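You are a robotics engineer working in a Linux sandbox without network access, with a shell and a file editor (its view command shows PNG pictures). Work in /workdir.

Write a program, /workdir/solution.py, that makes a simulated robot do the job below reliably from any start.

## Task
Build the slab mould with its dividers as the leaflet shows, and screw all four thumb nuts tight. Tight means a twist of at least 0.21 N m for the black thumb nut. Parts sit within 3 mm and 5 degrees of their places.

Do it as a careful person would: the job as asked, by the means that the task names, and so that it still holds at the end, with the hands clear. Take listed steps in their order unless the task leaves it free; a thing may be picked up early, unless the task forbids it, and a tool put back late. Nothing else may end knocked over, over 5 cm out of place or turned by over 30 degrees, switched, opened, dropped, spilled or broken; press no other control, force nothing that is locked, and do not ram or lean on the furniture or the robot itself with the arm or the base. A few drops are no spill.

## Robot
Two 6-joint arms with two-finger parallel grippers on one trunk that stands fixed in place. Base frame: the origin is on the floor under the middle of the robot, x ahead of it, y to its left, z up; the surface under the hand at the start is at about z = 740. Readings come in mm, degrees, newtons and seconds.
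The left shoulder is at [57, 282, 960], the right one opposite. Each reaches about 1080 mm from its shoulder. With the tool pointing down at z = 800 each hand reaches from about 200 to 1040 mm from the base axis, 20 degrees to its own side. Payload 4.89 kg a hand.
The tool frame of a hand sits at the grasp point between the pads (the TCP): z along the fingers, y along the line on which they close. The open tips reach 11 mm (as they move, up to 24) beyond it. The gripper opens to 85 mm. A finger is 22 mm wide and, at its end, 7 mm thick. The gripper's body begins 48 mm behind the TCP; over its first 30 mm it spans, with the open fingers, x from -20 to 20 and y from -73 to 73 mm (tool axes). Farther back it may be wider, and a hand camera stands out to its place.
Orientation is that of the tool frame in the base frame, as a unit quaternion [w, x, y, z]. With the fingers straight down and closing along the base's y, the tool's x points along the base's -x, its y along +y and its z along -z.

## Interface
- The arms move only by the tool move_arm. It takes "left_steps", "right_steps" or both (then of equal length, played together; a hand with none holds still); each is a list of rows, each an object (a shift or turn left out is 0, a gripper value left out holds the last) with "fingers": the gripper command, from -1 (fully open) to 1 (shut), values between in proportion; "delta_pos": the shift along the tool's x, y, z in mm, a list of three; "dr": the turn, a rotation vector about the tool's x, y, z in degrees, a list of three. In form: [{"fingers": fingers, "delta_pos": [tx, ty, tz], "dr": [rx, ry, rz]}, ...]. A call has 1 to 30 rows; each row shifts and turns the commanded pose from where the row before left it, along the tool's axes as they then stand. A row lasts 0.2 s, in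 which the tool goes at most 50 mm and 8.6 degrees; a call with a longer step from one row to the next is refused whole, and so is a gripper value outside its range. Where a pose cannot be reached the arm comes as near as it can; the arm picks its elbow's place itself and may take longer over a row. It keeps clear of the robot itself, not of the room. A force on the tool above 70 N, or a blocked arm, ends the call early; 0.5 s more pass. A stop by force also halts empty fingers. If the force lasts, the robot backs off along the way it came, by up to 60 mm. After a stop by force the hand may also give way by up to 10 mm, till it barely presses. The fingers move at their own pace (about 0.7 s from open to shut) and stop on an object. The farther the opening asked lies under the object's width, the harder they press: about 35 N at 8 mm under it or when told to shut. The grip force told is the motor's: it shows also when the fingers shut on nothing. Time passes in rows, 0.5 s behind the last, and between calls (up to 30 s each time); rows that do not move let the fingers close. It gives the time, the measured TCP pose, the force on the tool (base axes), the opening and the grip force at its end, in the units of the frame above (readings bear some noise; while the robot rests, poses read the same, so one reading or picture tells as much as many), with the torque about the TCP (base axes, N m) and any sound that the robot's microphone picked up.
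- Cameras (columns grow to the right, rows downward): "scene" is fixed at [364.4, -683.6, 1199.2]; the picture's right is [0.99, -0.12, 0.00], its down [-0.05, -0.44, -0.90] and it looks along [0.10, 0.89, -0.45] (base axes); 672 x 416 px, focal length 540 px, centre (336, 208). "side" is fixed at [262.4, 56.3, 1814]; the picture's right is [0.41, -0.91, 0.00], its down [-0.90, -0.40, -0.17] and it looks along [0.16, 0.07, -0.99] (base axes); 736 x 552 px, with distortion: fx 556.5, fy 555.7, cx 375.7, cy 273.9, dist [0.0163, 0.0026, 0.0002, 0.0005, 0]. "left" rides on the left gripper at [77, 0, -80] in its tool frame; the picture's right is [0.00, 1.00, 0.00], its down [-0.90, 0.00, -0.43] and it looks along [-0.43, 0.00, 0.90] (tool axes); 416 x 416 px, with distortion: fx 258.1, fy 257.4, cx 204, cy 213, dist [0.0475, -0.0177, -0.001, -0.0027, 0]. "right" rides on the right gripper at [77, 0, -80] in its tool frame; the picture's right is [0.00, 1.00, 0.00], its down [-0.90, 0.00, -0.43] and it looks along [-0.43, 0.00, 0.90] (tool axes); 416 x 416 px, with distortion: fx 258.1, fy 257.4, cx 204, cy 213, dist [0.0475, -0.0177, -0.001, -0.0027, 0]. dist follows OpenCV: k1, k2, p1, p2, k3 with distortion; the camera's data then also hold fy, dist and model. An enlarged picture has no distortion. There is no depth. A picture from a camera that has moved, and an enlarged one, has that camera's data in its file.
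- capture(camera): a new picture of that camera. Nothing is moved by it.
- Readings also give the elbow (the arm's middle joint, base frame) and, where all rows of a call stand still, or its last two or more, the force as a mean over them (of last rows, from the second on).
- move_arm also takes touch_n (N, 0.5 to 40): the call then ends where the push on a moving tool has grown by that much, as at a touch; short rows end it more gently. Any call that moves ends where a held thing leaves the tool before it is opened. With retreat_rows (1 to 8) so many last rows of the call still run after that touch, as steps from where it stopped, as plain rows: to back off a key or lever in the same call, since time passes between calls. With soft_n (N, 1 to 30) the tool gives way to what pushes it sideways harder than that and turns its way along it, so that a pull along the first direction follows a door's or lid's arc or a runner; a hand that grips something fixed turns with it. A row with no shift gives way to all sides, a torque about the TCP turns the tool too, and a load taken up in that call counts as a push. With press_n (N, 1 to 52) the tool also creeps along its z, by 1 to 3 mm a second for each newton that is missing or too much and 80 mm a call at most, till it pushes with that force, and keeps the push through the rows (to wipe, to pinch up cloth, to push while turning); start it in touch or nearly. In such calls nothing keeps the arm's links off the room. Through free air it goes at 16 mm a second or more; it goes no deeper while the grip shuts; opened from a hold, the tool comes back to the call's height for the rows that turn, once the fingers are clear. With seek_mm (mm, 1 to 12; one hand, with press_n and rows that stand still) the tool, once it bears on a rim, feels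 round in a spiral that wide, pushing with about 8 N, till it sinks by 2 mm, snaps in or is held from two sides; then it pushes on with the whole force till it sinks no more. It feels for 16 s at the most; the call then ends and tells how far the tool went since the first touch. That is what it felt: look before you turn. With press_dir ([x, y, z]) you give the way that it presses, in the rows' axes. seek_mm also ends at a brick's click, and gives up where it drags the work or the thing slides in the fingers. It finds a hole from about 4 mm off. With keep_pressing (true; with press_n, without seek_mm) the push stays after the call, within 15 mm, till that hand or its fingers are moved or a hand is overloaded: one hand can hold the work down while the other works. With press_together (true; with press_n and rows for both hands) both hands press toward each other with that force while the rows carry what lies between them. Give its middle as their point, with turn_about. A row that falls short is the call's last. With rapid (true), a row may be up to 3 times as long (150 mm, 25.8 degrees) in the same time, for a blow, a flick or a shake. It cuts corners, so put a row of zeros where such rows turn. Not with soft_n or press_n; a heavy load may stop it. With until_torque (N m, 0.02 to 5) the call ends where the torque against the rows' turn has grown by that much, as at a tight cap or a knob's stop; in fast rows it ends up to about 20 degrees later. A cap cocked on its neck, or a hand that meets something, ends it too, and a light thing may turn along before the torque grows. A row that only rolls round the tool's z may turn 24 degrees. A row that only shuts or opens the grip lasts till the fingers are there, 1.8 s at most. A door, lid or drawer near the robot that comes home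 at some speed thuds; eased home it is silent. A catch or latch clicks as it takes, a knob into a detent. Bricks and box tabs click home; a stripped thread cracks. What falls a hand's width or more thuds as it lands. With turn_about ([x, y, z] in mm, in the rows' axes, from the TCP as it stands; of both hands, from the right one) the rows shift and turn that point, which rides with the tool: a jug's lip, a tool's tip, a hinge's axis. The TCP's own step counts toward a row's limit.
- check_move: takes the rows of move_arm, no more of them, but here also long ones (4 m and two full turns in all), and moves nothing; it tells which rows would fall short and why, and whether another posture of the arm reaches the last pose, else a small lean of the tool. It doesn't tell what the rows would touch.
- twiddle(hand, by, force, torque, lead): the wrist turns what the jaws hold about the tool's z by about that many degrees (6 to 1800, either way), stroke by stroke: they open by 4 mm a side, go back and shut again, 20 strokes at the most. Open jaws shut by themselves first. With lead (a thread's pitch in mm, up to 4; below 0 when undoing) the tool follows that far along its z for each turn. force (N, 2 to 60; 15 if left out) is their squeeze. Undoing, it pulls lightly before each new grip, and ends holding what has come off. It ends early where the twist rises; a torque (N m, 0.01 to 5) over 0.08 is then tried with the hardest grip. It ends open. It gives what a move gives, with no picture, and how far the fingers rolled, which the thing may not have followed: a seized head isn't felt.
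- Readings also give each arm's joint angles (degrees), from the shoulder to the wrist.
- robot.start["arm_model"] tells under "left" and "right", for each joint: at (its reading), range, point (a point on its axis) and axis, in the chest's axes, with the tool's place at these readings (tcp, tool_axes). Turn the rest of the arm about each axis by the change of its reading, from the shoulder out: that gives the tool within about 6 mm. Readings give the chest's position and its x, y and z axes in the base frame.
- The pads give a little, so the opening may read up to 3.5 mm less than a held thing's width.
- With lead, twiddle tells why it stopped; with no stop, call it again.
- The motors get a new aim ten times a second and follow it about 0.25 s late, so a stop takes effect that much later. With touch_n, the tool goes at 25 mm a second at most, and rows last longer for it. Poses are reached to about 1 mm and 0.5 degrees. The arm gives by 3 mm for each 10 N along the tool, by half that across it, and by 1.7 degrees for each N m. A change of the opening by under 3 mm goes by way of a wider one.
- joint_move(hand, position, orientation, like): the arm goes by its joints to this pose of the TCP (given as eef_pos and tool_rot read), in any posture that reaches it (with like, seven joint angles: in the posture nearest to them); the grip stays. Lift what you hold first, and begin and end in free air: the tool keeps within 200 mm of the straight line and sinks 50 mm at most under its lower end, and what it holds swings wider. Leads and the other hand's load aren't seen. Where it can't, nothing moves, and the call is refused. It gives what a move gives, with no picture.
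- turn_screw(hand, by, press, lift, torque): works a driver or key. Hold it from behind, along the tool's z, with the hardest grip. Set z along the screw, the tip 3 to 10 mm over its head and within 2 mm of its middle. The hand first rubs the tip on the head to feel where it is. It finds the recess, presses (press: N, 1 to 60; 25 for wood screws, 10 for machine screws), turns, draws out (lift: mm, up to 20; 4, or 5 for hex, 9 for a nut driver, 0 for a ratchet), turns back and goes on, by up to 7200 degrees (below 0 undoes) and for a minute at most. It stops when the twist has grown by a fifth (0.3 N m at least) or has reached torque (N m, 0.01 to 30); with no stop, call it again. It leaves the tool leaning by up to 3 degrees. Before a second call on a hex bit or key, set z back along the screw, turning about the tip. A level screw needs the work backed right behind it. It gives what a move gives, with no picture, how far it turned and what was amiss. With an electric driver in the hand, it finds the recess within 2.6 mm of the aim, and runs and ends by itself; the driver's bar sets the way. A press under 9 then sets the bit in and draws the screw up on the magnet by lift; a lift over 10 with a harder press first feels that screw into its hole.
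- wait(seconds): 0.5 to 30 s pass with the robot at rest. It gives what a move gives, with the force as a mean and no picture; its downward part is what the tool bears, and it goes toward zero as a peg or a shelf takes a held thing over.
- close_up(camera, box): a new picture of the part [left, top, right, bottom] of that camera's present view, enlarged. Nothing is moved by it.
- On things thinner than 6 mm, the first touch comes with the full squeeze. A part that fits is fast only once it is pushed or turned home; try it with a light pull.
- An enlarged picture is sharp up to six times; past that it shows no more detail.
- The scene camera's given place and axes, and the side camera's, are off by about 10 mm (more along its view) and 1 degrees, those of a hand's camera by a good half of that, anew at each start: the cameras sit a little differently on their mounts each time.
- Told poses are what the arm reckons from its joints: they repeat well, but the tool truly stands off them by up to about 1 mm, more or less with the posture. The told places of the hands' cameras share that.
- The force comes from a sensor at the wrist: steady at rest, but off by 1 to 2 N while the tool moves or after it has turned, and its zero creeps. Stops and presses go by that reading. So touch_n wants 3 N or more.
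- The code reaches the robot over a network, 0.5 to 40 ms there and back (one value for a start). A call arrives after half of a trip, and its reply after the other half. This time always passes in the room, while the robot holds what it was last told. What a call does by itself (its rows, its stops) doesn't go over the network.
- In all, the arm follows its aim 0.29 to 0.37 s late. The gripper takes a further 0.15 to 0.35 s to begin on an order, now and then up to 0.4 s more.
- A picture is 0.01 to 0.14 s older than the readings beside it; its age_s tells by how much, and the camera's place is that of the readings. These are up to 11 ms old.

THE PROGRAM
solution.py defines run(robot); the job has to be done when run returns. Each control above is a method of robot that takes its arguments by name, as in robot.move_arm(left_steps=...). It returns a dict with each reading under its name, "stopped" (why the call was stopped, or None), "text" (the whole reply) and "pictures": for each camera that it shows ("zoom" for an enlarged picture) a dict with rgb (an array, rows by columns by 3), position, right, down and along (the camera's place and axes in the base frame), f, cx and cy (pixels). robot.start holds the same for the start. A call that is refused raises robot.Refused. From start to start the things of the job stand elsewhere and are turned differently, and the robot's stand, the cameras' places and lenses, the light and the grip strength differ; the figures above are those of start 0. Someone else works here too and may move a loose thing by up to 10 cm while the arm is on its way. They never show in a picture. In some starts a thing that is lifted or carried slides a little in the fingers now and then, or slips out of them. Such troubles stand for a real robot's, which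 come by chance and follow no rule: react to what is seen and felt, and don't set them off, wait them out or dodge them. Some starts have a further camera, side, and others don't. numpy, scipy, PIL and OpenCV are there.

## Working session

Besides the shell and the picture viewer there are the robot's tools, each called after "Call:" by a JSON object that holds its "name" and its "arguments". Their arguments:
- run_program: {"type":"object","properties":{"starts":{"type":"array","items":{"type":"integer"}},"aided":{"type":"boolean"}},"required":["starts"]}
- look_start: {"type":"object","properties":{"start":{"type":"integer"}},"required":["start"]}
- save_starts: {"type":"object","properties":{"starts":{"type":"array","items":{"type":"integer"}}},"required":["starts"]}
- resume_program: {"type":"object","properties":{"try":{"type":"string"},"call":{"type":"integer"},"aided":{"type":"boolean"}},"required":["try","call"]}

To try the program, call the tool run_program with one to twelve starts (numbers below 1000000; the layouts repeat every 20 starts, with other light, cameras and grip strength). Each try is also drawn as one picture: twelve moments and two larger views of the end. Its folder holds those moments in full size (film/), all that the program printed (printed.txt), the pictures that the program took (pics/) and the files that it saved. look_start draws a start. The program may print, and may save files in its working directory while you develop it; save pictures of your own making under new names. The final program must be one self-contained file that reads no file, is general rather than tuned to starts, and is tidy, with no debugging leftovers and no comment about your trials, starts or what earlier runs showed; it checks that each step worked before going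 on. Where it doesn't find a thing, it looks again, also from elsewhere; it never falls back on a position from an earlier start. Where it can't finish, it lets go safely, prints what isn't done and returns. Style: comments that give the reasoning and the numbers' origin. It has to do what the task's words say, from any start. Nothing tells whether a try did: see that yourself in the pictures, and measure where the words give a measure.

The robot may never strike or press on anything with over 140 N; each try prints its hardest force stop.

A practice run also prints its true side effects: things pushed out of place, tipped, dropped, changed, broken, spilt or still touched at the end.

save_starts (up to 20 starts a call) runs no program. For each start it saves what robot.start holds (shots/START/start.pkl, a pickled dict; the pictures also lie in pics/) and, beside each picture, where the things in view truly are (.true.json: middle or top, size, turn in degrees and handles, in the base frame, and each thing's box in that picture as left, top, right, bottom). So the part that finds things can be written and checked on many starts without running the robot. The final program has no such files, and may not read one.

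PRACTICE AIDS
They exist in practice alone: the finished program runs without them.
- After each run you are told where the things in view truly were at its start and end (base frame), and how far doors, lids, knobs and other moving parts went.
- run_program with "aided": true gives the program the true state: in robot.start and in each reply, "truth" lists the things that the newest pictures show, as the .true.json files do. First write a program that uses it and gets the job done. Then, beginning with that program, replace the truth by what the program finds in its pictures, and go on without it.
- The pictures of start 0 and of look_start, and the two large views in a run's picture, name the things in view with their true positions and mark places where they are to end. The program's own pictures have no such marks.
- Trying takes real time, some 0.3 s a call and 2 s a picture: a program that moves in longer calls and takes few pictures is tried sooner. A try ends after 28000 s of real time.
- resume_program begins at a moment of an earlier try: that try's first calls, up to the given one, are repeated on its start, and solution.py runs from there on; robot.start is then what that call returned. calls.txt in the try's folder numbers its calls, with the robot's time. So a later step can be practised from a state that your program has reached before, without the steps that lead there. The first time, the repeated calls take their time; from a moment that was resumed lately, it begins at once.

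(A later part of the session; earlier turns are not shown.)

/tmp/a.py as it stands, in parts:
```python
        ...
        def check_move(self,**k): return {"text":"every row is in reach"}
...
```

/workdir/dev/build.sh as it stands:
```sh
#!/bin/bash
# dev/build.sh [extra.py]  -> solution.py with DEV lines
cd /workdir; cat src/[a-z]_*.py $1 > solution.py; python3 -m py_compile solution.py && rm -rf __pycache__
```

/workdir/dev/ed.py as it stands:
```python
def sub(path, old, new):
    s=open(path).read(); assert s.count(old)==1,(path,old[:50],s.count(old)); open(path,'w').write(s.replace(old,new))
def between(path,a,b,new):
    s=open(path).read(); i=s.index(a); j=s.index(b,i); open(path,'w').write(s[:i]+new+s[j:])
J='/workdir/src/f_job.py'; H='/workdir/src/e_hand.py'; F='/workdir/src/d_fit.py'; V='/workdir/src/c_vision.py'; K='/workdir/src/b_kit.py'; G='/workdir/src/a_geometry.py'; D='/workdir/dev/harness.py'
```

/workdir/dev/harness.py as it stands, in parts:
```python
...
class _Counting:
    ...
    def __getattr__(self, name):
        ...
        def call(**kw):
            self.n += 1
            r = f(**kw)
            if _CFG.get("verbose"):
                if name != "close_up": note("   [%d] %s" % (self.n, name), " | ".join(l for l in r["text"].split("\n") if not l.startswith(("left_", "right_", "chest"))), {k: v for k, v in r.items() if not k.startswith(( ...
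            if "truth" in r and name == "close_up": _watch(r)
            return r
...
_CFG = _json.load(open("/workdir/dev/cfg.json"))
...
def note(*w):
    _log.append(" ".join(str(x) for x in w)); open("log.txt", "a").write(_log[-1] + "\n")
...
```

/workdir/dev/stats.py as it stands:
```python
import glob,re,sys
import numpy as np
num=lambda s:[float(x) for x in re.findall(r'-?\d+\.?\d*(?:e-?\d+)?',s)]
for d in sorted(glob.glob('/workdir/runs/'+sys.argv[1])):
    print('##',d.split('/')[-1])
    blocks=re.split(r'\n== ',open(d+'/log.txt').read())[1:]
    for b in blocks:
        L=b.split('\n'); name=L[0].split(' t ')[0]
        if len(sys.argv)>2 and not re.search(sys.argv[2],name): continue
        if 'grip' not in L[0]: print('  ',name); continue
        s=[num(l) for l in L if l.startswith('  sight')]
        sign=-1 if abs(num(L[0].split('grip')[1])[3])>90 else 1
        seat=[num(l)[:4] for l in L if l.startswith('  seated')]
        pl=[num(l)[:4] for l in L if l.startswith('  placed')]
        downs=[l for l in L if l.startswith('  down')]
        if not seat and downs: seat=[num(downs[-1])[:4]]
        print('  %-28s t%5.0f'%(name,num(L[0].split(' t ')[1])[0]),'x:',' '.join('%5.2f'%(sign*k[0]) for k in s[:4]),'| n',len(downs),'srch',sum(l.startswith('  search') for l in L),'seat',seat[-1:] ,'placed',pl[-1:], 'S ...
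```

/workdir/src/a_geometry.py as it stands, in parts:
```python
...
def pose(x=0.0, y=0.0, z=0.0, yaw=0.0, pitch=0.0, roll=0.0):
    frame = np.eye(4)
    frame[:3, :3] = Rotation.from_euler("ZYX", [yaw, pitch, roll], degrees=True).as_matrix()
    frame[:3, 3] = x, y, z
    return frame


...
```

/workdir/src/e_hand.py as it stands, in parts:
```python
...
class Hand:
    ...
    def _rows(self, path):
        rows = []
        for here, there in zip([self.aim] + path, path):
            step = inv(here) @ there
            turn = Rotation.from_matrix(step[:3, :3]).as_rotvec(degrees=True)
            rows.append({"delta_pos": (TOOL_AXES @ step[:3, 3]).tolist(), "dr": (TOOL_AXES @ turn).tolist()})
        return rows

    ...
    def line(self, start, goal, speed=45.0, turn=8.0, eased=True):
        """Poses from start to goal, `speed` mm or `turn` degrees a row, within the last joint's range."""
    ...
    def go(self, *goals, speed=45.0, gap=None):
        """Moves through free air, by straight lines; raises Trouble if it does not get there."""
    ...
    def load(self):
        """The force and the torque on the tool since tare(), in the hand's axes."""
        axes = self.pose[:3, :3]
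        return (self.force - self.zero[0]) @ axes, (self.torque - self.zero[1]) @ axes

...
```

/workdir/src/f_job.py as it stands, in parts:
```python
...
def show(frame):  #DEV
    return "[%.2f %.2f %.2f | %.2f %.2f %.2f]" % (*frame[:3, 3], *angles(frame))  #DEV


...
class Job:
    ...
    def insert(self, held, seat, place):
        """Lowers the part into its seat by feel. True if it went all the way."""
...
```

```bash
cd /workdir; python3 - <<'E'
import pickle
s=pickle.load(open('shots/0/start.pkl','rb'))
import pprint; pprint.pprint(s['arm_model']['left'],width=160); pprint.pprint(s['arm_model']['right'],width=160)
E
grep -H "failure" runs/024_start{27,34,37,39}/log.txt | cut -c1-220 | head -40
```

```text
{'at': [1.18, 22.09, 0.0, 81.61, 103.72, 89.92, 1.13],
 'axis': [[0.0, 0.0, -1.0],
          [0.0206, 0.9998, 0.0],
          [0.0, 0.0, 0.0],
          [0.0206, 0.9998, 0.0],
          [-0.0206, -0.9998, 0.0],
          [0.9998, -0.0206, 0.0003],
          [-0.0003, 0.0013, 1.0]],
 'point': [[60.0, 420.0, 0.0],
           [57.2, 282.0, 0.0],
           [57.2, 282.0, 0.0],
           [219.7, 409.7, 393.8],
           [600.4, 401.8, 300.9],
           [597.8, 274.9, 300.9],
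           [697.8, 272.7, 200.9]],
 'range': [[-170.0, 170.0], [-95.0, 112.0], [0.0, 0.0], [2.0, 164.0], [-66.0, 273.0], [-170.0, 170.0], [-175.0, 175.0]],
 'slides': [False, False, False, False, False, False, False],
 'tcp': [697.9, 272.5, 58.9],
 'tool_axes': [[-1.0, 0.0009, -0.0003], [0.0009, 1.0, -0.0013], [0.0003, -0.0013, -1.0]]}
{'at': [13.43, 5.35, 0.0, 98.67, 104.03, 89.98, 13.44],
 'axis': [[0.0, 0.0, 1.0],
          [-0.2323, 0.9726, 0.0],
          [0.0, 0.0, 0.0],
          [-0.2323, 0.9726, 0.0],
          [0.2323, -0.9726, 0.0],
          [-0.9726, -0.2323, -0.0001],
          [0.0001, 0.0003, -1.0]],
 'point': [[60.0, -420.0, 0.0],
           [27.9, -285.8, 0.0],
           [27.9, -285.8, 0.0],
           [96.9, -404.0, 423.1],
           [466.8, -315.6, 328.2],
           [437.3, -192.1, 328.2],
           [534.6, -168.9, 228.2]],
 'range': [[-170.0, 170.0], [-95.0, 112.0], [0.0, 0.0], [2.0, 164.0], [-66.0, 273.0], [-170.0, 170.0], [-175.0, 175.0]],
 'slides': [False, False, False, False, False, False, False],
 'tcp': [534.6, -168.8, 86.1],
 'tool_axes': [[-1.0, 0.0002, -0.0001], [0.0002, 1.0, 0.0003], [0.0001, 0.0003, -1.0]]}
runs/024_start27/log.txt:!! failure: the short divider has slipped out of the fingers
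runs/024_start27/log.txt:!! failure: the right arm was stopped on its way: stopped in row 8 (left hand): the arm was blocked (arm near the other arm); the commanded pose is now the measured one
runs/024_start27/log.txt:!! failure: the left arm was stopped on its way: stopped in row 21 (left hand): the arm was blocked (arm near the other arm); the commanded pose is now the measured one
runs/024_start27/log.txt:!! failure: the right arm cannot reach [249. 277. 913.]
runs/024_start27/log.txt:!! failure: the right arm cannot reach [249. 277. 913.]
runs/024_start27/log.txt:!! failure: the batten is no longer where it was seen
runs/024_start27/log.txt:!! failure: the right arm cannot reach [249. 277. 913.]
runs/024_start27/log.txt:!! failure: the batten is no longer where it was seen
runs/024_start27/log.txt:!! failure: the right arm cannot reach [249. 277. 913.]
runs/024_start27/log.txt:!! failure: the right arm cannot reach [251. 279. 913.]
runs/024_start27/log.txt:!! failure: the batten is no longer where it was seen
runs/024_start34/log.txt:!! failure: the right arm was stopped on its way: stopped in row 8 (left hand): the arm was blocked (arm near the other arm); the commanded pose is now the measured one
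runs/024_start34/log.txt:!! failure: the left arm was stopped on its way: stopped in row 21 (left hand): the arm was blocked (arm near the other arm); the commanded pose is now the measured one
runs/024_start37/log.txt:!! failure: the left arm cannot reach [264. 281. 792.]
runs/024_start37/log.txt:!! failure: the left arm cannot reach [264. 281. 792.]
runs/024_start37/log.txt:!! failure: the left arm cannot reach [264. 281. 792.]
runs/024_start37/log.txt:!! failure: the left arm cannot reach [264. 281. 792.]
runs/024_start37/log.txt:!! failure: the left arm cannot reach [264. 281. 792.]
runs/024_start37/log.txt:!! failure: the left arm cannot reach [264. 281. 792.]
runs/024_start37/log.txt:!! failure: the left arm cannot reach [264. 281. 792.]
runs/024_start37/log.txt:!! failure: the left arm cannot reach [264. 281. 792.]
runs/024_start37/log.txt:!! failure: the left arm cannot reach [264. 281. 792.]
runs/024_start39/log.txt:!! failure: neither hand finds a way to take the thumb nut
runs/024_start39/log.txt:!! failure: neither hand finds a way to take the thumb nut
runs/024_start39/log.txt:!! failure: neither hand finds a way to take the thumb nut
runs/024_start39/log.txt:!! failure: neither hand finds a way to take the thumb nut
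runs/024_start39/log.txt:!! failure: neither hand finds a way to take the thumb nut
runs/024_start39/log.txt:!! failure: neither hand finds a way to take the thumb nut
runs/024_start39/log.txt:!! failure: neither hand finds a way to take the thumb nut
runs/024_start39/log.txt:!! failure: neither hand finds a way to take the thumb nut
runs/024_start39/log.txt:!! failure: neither hand finds a way to take the thumb nut
runs/024_start39/log.txt:!! failure: neither hand finds a way to take the thumb nut
```

```bash
cd /workdir
cat > dev/x_park.py <<'E'
L,R=job.left,job.right
def why(hand,*goals):
    path=[]
    for goal in goals:
        path+=hand.line(path[-1] if path else hand.aim, goal, speed=250, turn=45, eased=False)
    t=robot.check_move(**{hand.side+"_steps":hand._rows(path)})["text"]
    return "ok" if "every row is in reach" in t else t.replace("\n"," ")[:200]
spots=[(241,227),(264,281),(287,308),(221,219),(216,139),(230,330),(300,360)]
R.go(pose(420,-520,1040))
for park in (pose(420,520,1040),pose(330,290,1300),pose(400,290,1380),pose(420,330,1300),pose(300,330,1200),pose(420,400,1250),pose(250,290,1380),pose(330,290,1300,0,-60),pose(300,700,1100,60)):
    w=why(L,park)
    note("PARK",show(park),w)
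    if w!="ok" or park[1,3]>600: continue
    try: L.go(park)
    except Trouble as e: note(e); continue
    note("  joints",L.reply["left_joint angles"],L.reply["left_elbow"])
    robot.capture(camera="scene")
    for x,y in spots:
        row=[]
        for yaw in (0,45,85,-85):
            row.append(why(R,pose(450,0,960),pose(x,y,900,yaw),pose(x,y,765,yaw)))
        note("  ",x,y,["ok" if r=="ok" else "-" for r in row],[r for r in row if r!="ok"][:1])
    work=[pose(500,90,1090,0,12),pose(480,250,1090,0,12),pose(420,300,1090,0,12),pose(480,310,960,85),pose(400,310,960,-85),pose(380,310,1000,0),pose(600,300,950,90),pose(450,150,1100,80),pose(450,150,1100,-80)]
    note("   work",["ok" if why(R,pose(450,0,960),g)=="ok" else "-" for g in work])
L.go(pose(420,520,1040))
for x,y in spots:
    note("left",x,y,[(yaw,p,"ok" if why(L,pose(450,300,960),pose(x,y,900,yaw,p),pose(x,y,765,yaw,p))=="ok" else "-") for yaw,p in ((0,0),(85,0),(-85,0),(-85,15),(-85,25),(0,15),(0,25))])
E
python3 - <<'E'
import sys; sys.path.insert(0,'dev')
from ed import *
sub(D,'''            if _CFG.get("verbose"):''','''            if r.get("time", 0) > _CFG.get("cap", 3300): note("TIME CAP"); raise SystemExit
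            if _CFG.get("verbose"):''')
E
echo '{"exec":"/workdir/dev/x_park.py"}' > dev/cfg.json; dev/build.sh dev/harness.py
```

```text
(no output)
```

Call:
{"name": "run_program", "arguments": {"starts": [7], "aided": true}}

```text
start 7: the program ran to its end; ended at 31 s after 372 calls; force stops 0; side effects: none; picture: runs/025_start7/film.png
truly, at the start (base frame, mm): mould base middle [470.0, 131.0, 782.0], turned -83.0 degrees; long mould wall middle [407.0, 518.0, 762.0], turned 175.0 degrees; short mould wall middle [493.0, 383.0, 762.0], turned -88.0 degrees; long divider middle [517.0, -220.0, 783.0], turned -6.0 degrees; dark batten middle [313.0, 316.0, 747.0], turned -4.0 degrees; long mould wall middle [413.0, 459.0, 762.0], turned 0.0 degrees; short mould wall middle [452.0, 316.0, 762.0], turned -92.0 degrees; long divider middle [513.0, -256.0, 783.0], turned -6.0 degrees; dark batten middle [241.0, 227.0, 747.0], turned -5.0 degrees; short divider middle [531.0, -77.0, 783.0], turned -6.0 degrees; short divider middle [528.0, -112.0, 783.0], turned -6.0 degrees; short divider middle [524.0, -148.0, 783.0], turned -6.0 degrees; short divider middle [520.0, -184.0, 783.0], turned -6.0 degrees; black thumb nut middle [322.0, -124.0, 749.0], turned 151.0 degrees; black thumb nut middle [325.0, -201.0, 749.0], turned -126.0 degrees; black thumb nut middle [311.0, 72.0, 749.0], turned 76.0 degrees
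truly, at the end (base frame, mm): mould base middle [470.0, 131.0, 782.0], turned -83.0 degrees; long mould wall middle [407.0, 518.0, 762.0], turned 175.0 degrees; short mould wall middle [493.0, 383.0, 762.0], turned -88.0 degrees; long divider middle [517.0, -220.0, 783.0], turned -6.0 degrees; dark batten middle [313.0, 316.0, 747.0], turned -4.0 degrees; long mould wall middle [413.0, 459.0, 762.0], turned 0.0 degrees; short mould wall middle [452.0, 316.0, 762.0], turned -92.0 degrees; long divider middle [513.0, -256.0, 783.0], turned -6.0 degrees; dark batten middle [241.0, 227.0, 747.0], turned -5.0 degrees; short divider middle [531.0, -77.0, 783.0], turned -6.0 degrees; short divider middle [528.0, -112.0, 783.0], turned -6.0 degrees; short divider middle [524.0, -148.0, 783.0], turned -6.0 degrees; short divider middle [520.0, -184.0, 783.0], turned -6.0 degrees; black thumb nut middle [322.0, -124.0, 749.0], turned 151.0 degrees; black thumb nut middle [325.0, -201.0, 749.0], turned -126.0 degrees; black thumb nut middle [311.0, 72.0, 749.0], turned 76.0 degrees
```

```bash
cd /workdir; cat runs/025_start7/log.txt | cut -c1-330
```

```text
PARK [420.00 520.00 1040.00 | 0.00 0.00 0.00] ok
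  joints [-36.5, -18.5, 0.0, 120.5, 102.0, 90.0, -36.5] [-44.0, 334.0, 1363.0]
   241 227 ['-', '-', '-', '-'] ['right hand would fall short: row 5, 6 (row 5: the arm would meet the other arm; short by 29.0 mm and 0.0 degrees; another posture of the arm reaches the last pose)']
   264 281 ['-', '-', '-', '-'] ['right hand would fall short: row 5, 6 (row 5: the arm would meet the other arm; short by 56.0 mm and 0.0 degrees; another posture of the arm reaches the last pose)']
   287 308 ['-', 'ok', '-', '-'] ['right hand would fall short: row 5, 6 (row 5: the arm would meet the other arm; short by 47.0 mm and 0.0 degrees; another posture of the arm reaches the last pose)']
   221 219 ['-', '-', '-', '-'] ['right hand would fall short: row 5, 6 (row 5: the arm would meet the other arm; short by 29.0 mm and 0.0 degrees; no clear posture reaches the last pose from here; it does with the tool turned by [-11']
   216 139 ['ok', '-', '-', '-'] ["right hand would fall short: row 6 (row 6: the arm would meet the robot's body; short by 4.0 mm and 0.0 degrees; no clear posture reaches the last pose from here; it does with the tool turned by [-11."]
   230 330 ['-', '-', '-', '-'] ['right hand would fall short: row 5, 6 (row 5: the arm would meet the other arm; short by 115.0 mm and 0.0 degrees; no clear posture reaches the last pose from here)']
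   300 360 ['-', '-', 'ok', 'ok'] ['right hand would fall short: row 5, 6 (row 5: the arm would meet the other arm; short by 20.0 mm and 0.0 degrees; another posture of the arm reaches the last pose)']
   work ['ok', 'ok', 'ok', 'ok', 'ok', 'ok', '-', 'ok', 'ok']
PARK [330.00 290.00 1300.00 | 0.00 0.00 0.00] ok
  joints [-0.8, -24.0, 0.0, 84.5, 60.5, 90.0, -0.8] [-112.0, 410.1, 1348.2]
   241 227 ['ok', 'ok', 'ok', 'ok'] []
   264 281 ['ok', 'ok', 'ok', 'ok'] []
   287 308 ['ok', 'ok', 'ok', 'ok'] []
   221 219 ['-', 'ok', '-', '-'] ['right hand would fall short: row 6 (row 6: the arm would meet the other arm; short by 114.0 mm and 0.0 degrees; another posture of the arm reaches the last pose)']
   216 139 ['ok', '-', '-', '-'] ["right hand would fall short: row 6 (row 6: the arm would meet the robot's body; short by 4.0 mm and 0.0 degrees; no clear posture reaches the last pose from here; it does with the tool turned by [-11."]
   230 330 ['-', 'ok', '-', '-'] ['right hand would fall short: row 6 (row 6: the arm would meet the other arm; short by 122.0 mm and 0.0 degrees; another posture of the arm reaches the last pose)']
   300 360 ['ok', 'ok', 'ok', 'ok'] []
   work ['ok', 'ok', 'ok', 'ok', 'ok', 'ok', '-', 'ok', 'ok']
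PARK [400.00 290.00 1380.00 | 0.00 0.00 0.00] ok
  joints [-0.8, -9.4, 0.0, 61.2, 51.8, 90.0, -0.8] [-10.0, 411.8, 1378.9]
   241 227 ['ok', 'ok', 'ok', 'ok'] []
   264 281 ['ok', 'ok', 'ok', 'ok'] []
   287 308 ['ok', 'ok', 'ok', 'ok'] []
   221 219 ['-', 'ok', '-', '-'] ['right hand would fall short: row 6 (row 6: the arm would meet the other arm; short by 115.0 mm and 0.0 degrees; another posture of the arm reaches the last pose)']
   216 139 ['ok', '-', '-', '-'] ["right hand would fall short: row 6 (row 6: the arm would meet the robot's body; short by 4.0 mm and 0.0 degrees; no clear posture reaches the last pose from here; it does with the tool turned by [-11."]
   230 330 ['-', 'ok', '-', '-'] ['right hand would fall short: row 6 (row 6: the arm would meet the other arm; short by 118.0 mm and 0.0 degrees; another posture of the arm reaches the last pose)']
   300 360 ['ok', 'ok', 'ok', 'ok'] []
   work ['ok', 'ok', '-', 'ok', 'ok', 'ok', '-', 'ok', 'ok']
PARK [420.00 330.00 1300.00 | 0.00 0.00 0.00] ok
  joints [-7.2, -14.5, 0.0, 78.8, 64.2, 90.0, -7.2] [-44.9, 399.9, 1371.1]
   241 227 ['-', 'ok', 'ok', 'ok'] ['right hand would fall short: row 6 (row 6: the arm would meet the other arm; short by 114.0 mm and 0.0 degrees; another posture of the arm reaches the last pose)']
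   264 281 ['ok', 'ok', 'ok', 'ok'] []
   287 308 ['ok', 'ok', 'ok', 'ok'] []
   221 219 ['-', 'ok', '-', '-'] ['right hand would fall short: row 5, 6 (row 5: the arm would meet the other arm; short by 8.0 mm and 0.0 degrees; another posture of the arm reaches the last pose)']
   216 139 ['ok', '-', '-', '-'] ["right hand would fall short: row 6 (row 6: the arm would meet the robot's body; short by 4.0 mm and 0.0 degrees; no clear posture reaches the last pose from here; it does with the tool turned by [-11."]
   230 330 ['-', '-', '-', '-'] ['right hand would fall short: row 5, 6 (row 5: the arm would meet the other arm; short by 28.0 mm and 0.0 degrees; another posture of the arm reaches the last pose)']
   300 360 ['ok', 'ok', 'ok', 'ok'] []
   work ['ok', 'ok', '-', 'ok', 'ok', '-', '-', 'ok', 'ok']
PARK [300.00 330.00 1200.00 | 0.00 0.00 0.00] ok
  joints [-11.0, -35.7, 0.0, 105.4, 69.6, 90.0, -11.0] [-182.0, 366.0, 1305.0]
   241 227 ['-', 'ok', 'ok', 'ok'] ['right hand would fall short: row 6 (row 6: the arm would meet the other arm; short by 134.0 mm and 0.0 degrees; another posture of the arm reaches the last pose)']
   264 281 ['-', '-', '-', '-'] ['right hand would fall short: row 5, 6 (row 5: the arm would meet the other arm; short by 55.0 mm and 0.0 degrees; another posture of the arm reaches the last pose)']
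   287 308 ['-', '-', '-', '-'] ['right hand would fall short: row 5, 6 (row 5: the arm would meet the other arm; short by 81.0 mm and 0.0 degrees; another posture of the arm reaches the last pose)']
   221 219 ['-', '-', '-', '-'] ['right hand would fall short: row 5, 6 (row 5: the arm would meet the other arm; short by 8.0 mm and 0.0 degrees; another posture of the arm reaches the last pose)']
   216 139 ['ok', '-', '-', '-'] ["right hand would fall short: row 6 (row 6: the arm would meet the robot's body; short by 4.0 mm and 0.0 degrees; no clear posture reaches the last pose from here; it does with the tool turned by [-11."]
   230 330 ['-', '-', '-', '-'] ['right hand would fall short: row 5, 6 (row 5: the arm would meet the other arm; short by 115.0 mm and 0.0 degrees; another posture of the arm reaches the last pose)']
   300 360 ['-', '-', '-', '-'] ['right hand would fall short: row 5, 6 (row 5: the arm would meet the other arm; short by 117.0 mm and 0.0 degrees; another posture of the arm reaches the last pose)']
   work ['ok', 'ok', 'ok', 'ok', 'ok', '-', '-', 'ok', 'ok']
PARK [420.00 400.00 1250.00 | 0.00 0.00 0.00] ok
  joints [-18.6, -18.6, 0.0, 89.4, 70.8, 90.0, -18.6] [-65.9, 370.1, 1362.8]
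   241 227 ['-', '-', '-', 'ok'] ['right hand would fall short: row 5, 6 (row 5: the arm would meet the other arm; short by 15.0 mm and 0.0 degrees; another posture of the arm reaches the last pose)']
   264 281 ['-', 'ok', 'ok', 'ok'] ['right hand would fall short: row 5, 6 (row 5: the arm would meet the other arm; short by 16.0 mm and 0.0 degrees; another posture of the arm reaches the last pose)']
   287 308 ['-', 'ok', 'ok', 'ok'] ['right hand would fall short: row 6 (row 6: the arm would meet the other arm; short by 96.0 mm and 0.0 degrees; another posture of the arm reaches the last pose)']
   221 219 ['-', '-', '-', '-'] ['right hand would fall short: row 5, 6 (row 5: the arm would meet the other arm; short by 24.0 mm and 0.0 degrees; another posture of the arm reaches the last pose)']
   216 139 ['ok', '-', '-', '-'] ["right hand would fall short: row 6 (row 6: the arm would meet the robot's body; short by 4.0 mm and 0.0 degrees; no clear posture reaches the last pose from here; it does with the tool turned by [-11."]
   230 330 ['-', '-', '-', '-'] ['right hand would fall short: row 5, 6 (row 5: the arm would meet the other arm; short by 73.0 mm and 0.0 degrees; no clear posture reaches the last pose from here; it does with the tool turned by [-11']
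   300 360 ['ok', 'ok', 'ok', 'ok'] []
   work ['ok', 'ok', '-', 'ok', 'ok', '-', '-', 'ok', 'ok']
PARK [250.00 290.00 1380.00 | 0.00 0.00 0.00] ok
  joints [-1.4, -26.1, 0.0, 70.5, 44.4, 90.0, -1.3] [-127.0, 408.9, 1342.0]
   241 227 ['ok', 'ok', 'ok', 'ok'] []
   264 281 ['ok', 'ok', 'ok', 'ok'] []
   287 308 ['ok', 'ok', 'ok', 'ok'] []
   221 219 ['-', 'ok', '-', '-'] ['right hand would fall short: row 6 (row 6: the arm would meet the other arm; short by 117.0 mm and 0.0 degrees; another posture of the arm reaches the last pose)']
   216 139 ['ok', '-', '-', '-'] ["right hand would fall short: row 6 (row 6: the arm would meet the robot's body; short by 4.0 mm and 0.0 degrees; no clear posture reaches the last pose from here; it does with the tool turned by [-11."]
   230 330 ['-', 'ok', '-', '-'] ['right hand would fall short: row 6 (row 6: the arm would meet the other arm; short by 125.0 mm and 0.0 degrees; another posture of the arm reaches the last pose)']
   300 360 ['ok', 'ok', 'ok', 'ok'] []
   work ['ok', 'ok', 'ok', 'ok', 'ok', 'ok', '-', 'ok', 'ok']
PARK [330.00 290.00 1300.00 | 0.00 -60.00 0.00] ok
  joints [-3.7, -58.0, 0.0, 125.6, 127.5, 87.0, -1.8] [-299.1, 389.9, 1184.9]
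   241 227 ['-', 'ok', 'ok', 'ok'] ['right hand would fall short: row 6 (row 6: the arm would meet the other arm; short by 108.0 mm and 0.0 degrees; another posture of the arm reaches the last pose)']
   264 281 ['ok', 'ok', 'ok', 'ok'] []
   287 308 ['ok', 'ok', 'ok', 'ok'] []
   221 219 ['-', 'ok', '-', '-'] ['right hand would fall short: row 6 (row 6: the arm would meet the other arm; short by 135.0 mm and 0.0 degrees; another posture of the arm reaches the last pose)']
   216 139 ['ok', '-', '-', '-'] ["right hand would fall short: row 6 (row 6: the arm would meet the robot's body; short by 4.0 mm and 0.0 degrees; no clear posture reaches the last pose from here; it does with the tool turned by [-11."]
   230 330 ['-', '-', '-', '-'] ['right hand would fall short: row 5, 6 (row 5: the arm would meet the other arm; short by 21.0 mm and 0.0 degrees; another posture of the arm reaches the last pose)']
   300 360 ['ok', 'ok', 'ok', 'ok'] []
   work ['ok', 'ok', 'ok', 'ok', 'ok', 'ok', '-', 'ok', 'ok']
PARK [300.00 700.00 1100.00 | 60.00 0.00 0.00] left hand would fall short: row 1, 2, 3 (row 1: the arm can't take that pose from this posture; short by 120.0 mm and 22.0 degrees; another posture of the arm reaches the last pose)
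left 241 227 [(0, 0, '-'), (85, 0, '-'), (-85, 0, '-'), (-85, 15, 'ok'), (-85, 25, 'ok'), (0, 15, 'ok'), (0, 25, 'ok')]
left 264 281 [(0, 0, '-'), (85, 0, '-'), (-85, 0, '-'), (-85, 15, 'ok'), (-85, 25, 'ok'), (0, 15, 'ok'), (0, 25, 'ok')]
left 287 308 [(0, 0, '-'), (85, 0, '-'), (-85, 0, '-'), (-85, 15, 'ok'), (-85, 25, 'ok'), (0, 15, 'ok'), (0, 25, 'ok')]
left 221 219 [(0, 0, '-'), (85, 0, '-'), (-85, 0, '-'), (-85, 15, '-'), (-85, 25, '-'), (0, 15, 'ok'), (0, 25, 'ok')]
left 216 139 [(0, 0, 'ok'), (85, 0, '-'), (-85, 0, '-'), (-85, 15, '-'), (-85, 25, '-'), (0, 15, 'ok'), (0, 25, 'ok')]
left 230 330 [(0, 0, '-'), (85, 0, '-'), (-85, 0, '-'), (-85, 15, '-'), (-85, 25, '-'), (0, 15, '-'), (0, 25, 'ok')]
left 300 360 [(0, 0, '-'), (85, 0, '-'), (-85, 0, '-'), (-85, 15, 'ok'), (-85, 25, 'ok'), (0, 15, 'ok'), (0, 25, 'ok')]
```

```bash
cd /workdir
python3 dev/stats.py '024*' 'long wall|long div' | cut -c1-150 | head -70
echo; grep -h "  fits" runs/024_*/log.txt | python3 -c "
import sys,re
v=[]
for l in sys.stdin:
    m=[(float(a),float(b)) for a,b in re.findall(r'along ([\d.]+) across ([\d.]+)',l)]
    v.append(min(max(m,key=sum)))
import numpy as np; print(np.sort(v)[:40], len(v))"
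grep -h "stud score" runs/024_start{20,22,26,27,32,33,34,36,37,38,39}/log.txt | awk '{print $3}' | sort | head -12 | tr '\n' ' '
```

```text
## 024_start20
  far long wall left           t  158 x: -1.12 -3.00 | n 29 srch 2 seat [[-0.41, 0.01, -0.01, 0.01]] placed [[-0.33]]  
  near long wall left          t  266 x: -1.10 -3.00 | n 17 srch 0 seat [[0.44, 0.07, 3.42, -0.01]] placed [[-0.53]]  
  far long divider right       t  508 x: -1.07 -3.00 | n 9 srch 0 seat [[0.08, -0.05, 0.92, -0.13]] placed [[-1.91]]  
  near long divider right      t  589 x: -1.13 -3.00 | n 0 srch 0 seat [] placed []  FAIL
  near long divider right      t  611 x: -1.16 -3.00 | n 12 srch 1 seat [[1.89, -0.01, 1.05, 0.0]] placed [[-2.01]]  
## 024_start22
  far long wall left           t  156 x: -1.06 -3.00 | n 33 srch 1 seat [[0.75, 0.3, 4.85, -0.14]] placed [[-0.03]]  
  near long wall left          t  273 x: -0.72  3.00 | n 27 srch 2 seat [[0.12, 0.57, 4.18, 0.07]] placed [[-0.13]]  
  far long divider right       t  549 x: -1.13  3.00 | n 9 srch 0 seat [[0.65, -0.03, 0.8, 0.12]] placed [[-1.19]]  
  near long divider right      t  625 x: -1.20  3.00 | n 10 srch 0 seat [[0.05, 0.11, 1.04, 0.09]] placed [[-1.29]]  
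## 024_start26
  far long wall left           t  151 x:  0.63 -3.00 | n 17 srch 0 seat [[-0.85, -0.36, -1.03, -0.15]] placed [[0.16]]  
  near long wall left          t  247 x:  0.38 -3.00 | n 17 srch 0 seat [[-0.56, 0.4, -0.67, 0.1]] placed [[0.06]]  
  far long divider right       t  557 x:  1.06  3.00 | n 10 srch 0 seat [[-0.3, -0.23, 0.44, 0.04]] placed [[-0.95]]  
  near long divider right      t  638 x:  0.90  3.00 | n 9 srch 0 seat [[-0.04, -0.43, 0.73, -0.09]] placed [[-6.45]]  
## 024_start27
  far long wall left           t  155 x: -1.15  3.00 | n 17 srch 1 seat [[-0.76, -0.92, 4.38, -0.08]] placed [[0.2]]  
  near long wall left          t  260 x: -1.41 -3.00 | n 60 srch 3 seat [[-0.59, -0.22, -0.54, -0.14]] placed [[0.1]]  
  far long divider right       t  624 x: -1.22  3.00 | n 9 srch 0 seat [[0.07, 0.51, 0.84, 0.04]] placed [[-1.34]]  
  near long divider right      t  700 x: -0.93  3.00 | n 10 srch 0 seat [[-0.13, 0.11, 0.49, 0.05]] placed [[-1.24]]  
## 024_start30
  far long wall left           t  153 x: -0.51 -3.00 | n 16 srch 0 seat [[0.44, -0.72, -0.84, 0.0]] placed [[-0.49]]  
  near long wall left          t  243 x: -0.63 -3.00 | n 17 srch 1 seat [[-0.52, -0.13, 4.61, -0.02]] placed [[-0.19]]  
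  far long divider right       t  546 x:  0.39 -3.00 | n 10 srch 0 seat [[-0.82, 0.68, 0.55, 0.19]] placed [[-1.03]]  
  near long divider right      t  622 x: -0.22 -3.00 | n 10 srch 0 seat [[-0.22, 0.33, 4.96, -0.02]] placed [[-0.93]] SLID 
## 024_start32
  far long wall left           t  154 x:  0.04 -3.00 | n 16 srch 0 seat [[-0.59, -0.38, -0.75, 0.06]] placed [[-0.31]]  
  near long wall left          t  247 x:  0.39 -3.00 | n 16 srch 1 seat [[-1.83, 0.38, -0.94, 0.04]] placed [[-0.31]]  
  far long divider right       t  539 x: -0.91  3.00 | n 10 srch 0 seat [[-0.27, 0.5, -1.94, 0.03]] placed [[-1.38]]  
  near long divider right      t  623 x: -0.84  3.00 | n 11 srch 0 seat [[-0.84, 0.59, -1.85, -0.11]] placed [[-1.18]]  
## 024_start33
  far long wall left           t  159 x:  0.13 -3.00 | n 16 srch 0 seat [[-0.5, -0.32, -0.34, -0.05]] placed [[-0.25]]  
  near long wall left          t  258 x: -0.12  3.00 | n 16 srch 0 seat [[-0.75, -0.16, -0.25, -0.08]] placed [[-0.15]]  
## 024_start34
  far long wall left           t  150 x: -0.37 -3.00 | n 18 srch 1 seat [[0.32, 0.17, -0.33, 0.07]] placed [[0.53]]  
  near long wall left          t  244 x: -0.54 -3.00 | n 16 srch 0 seat [[0.05, -0.31, -0.72, -0.03]] placed [[0.13]]  
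  far long divider right       t  546 x: -0.43  3.00 | n 10 srch 0 seat [[-0.51, 0.63, 0.57, 0.13]] placed [[-1.41]]  
  near long divider right      t  625 x: -0.24  3.00 | n 9 srch 0 seat [[0.03, 0.39, 0.31, -0.04]] placed [[-1.51]]  
## 024_start36
  far long wall left           t  153 x:  0.39  3.00 | n 20 srch 0 seat [[-0.99, 0.54, -0.63, 0.06]] placed [[-0.58]]  
  near long wall left          t  251 x:  0.05 -3.00 | n 17 srch 1 seat [[-1.27, -0.11, -0.49, -0.03]] placed [[-0.98]]  
  far long divider right       t  497 x:  0.96  3.00 | n 9 srch 0 seat [[0.57, -0.48, 0.59, 0.01]] placed [[-0.55]]  
  near long divider right      t  575 x:  1.19  3.00 | n 11 srch 0 seat [[-0.1, -1.28, 0.55, 0.08]] placed [[-0.35]]  
## 024_start37
  far long wall left           t  165 x: -0.26  3.00 | n 16 srch 0 seat [[-0.09, 0.24, -0.59, 0.04]] placed [[-0.37]]  
  near long wall left          t  260 x:  0.13 -3.00 | n 16 srch 0 seat [[0.01, -0.01, -0.38, -0.01]] placed [[-0.37]]  
  far long divider right       t  567 x:  0.51  3.00 | n 9 srch 0 seat [[0.38, -0.13, 1.15, -0.09]] placed [[-1.54]]  
  near long divider right      t  652 x:  0.24  3.00 | n 9 srch 0 seat [[-0.1, 0.02, 1.11, -0.06]] placed [[-1.64]]  
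## 024_start38
  far long wall left           t  158 x: -0.44 -3.00 | n 16 srch 0 seat [[-0.33, -0.49, -0.34, -0.02]] placed [[-0.05]]  
  near long wall left          t  249 x: -0.77 -3.00 | n 15 srch 0 seat [[0.37, 0.26, -0.21, 0.03]] placed [[-0.15]]  
  far long divider left        t  510 x: -0.22  3.00 | n 9 srch 0 seat [[0.18, -0.0, -0.7, -0.07]] placed [[-0.25]]  
  near long divider left       t  587 x: -0.41  3.00 | n 10 srch 0 seat [[0.7, 0.1, -0.28, 0.04]] placed [[-0.15]]  
## 024_start39
  far long wall left           t  158 x: -0.65 -3.00 | n 16 srch 0 seat [[0.0, 0.09, -0.82, 0.0]] placed [[-0.11]]  
  near long wall left          t  258 x: -0.97 -3.00 | n 26 srch 3 seat [[-0.15, -0.34, -0.76, 0.02]] placed [[0.29]]  
  far long divider right       t  576 x: -0.05  3.00 | n 10 srch 0 seat [[-0.24, -0.06, 0.31, -0.11]] placed [[-1.09]]  
  near long divider right      t  662 x:  0.11  3.00 | n 10 srch 0 seat [[0.01, 0.17, 0.62, 0.02]] placed [[-0.99]]  

[0.   0.   0.02 0.04 0.25 0.25 0.25 0.25 0.25 0.25 0.29 0.4  0.42 0.47
 0.51 0.56 0.57 0.83 0.85 0.95 0.96 0.96 0.98 0.98 0.98 1.   1.   1.
 1.   1.   1.   1.   1.   1.   1.   1.   1.   1.   1.   1.  ] 228
0.64 0.64 0.69 0.69 0.70 0.70 0.70 0.71 0.71 0.71 0.72 0.72 
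```

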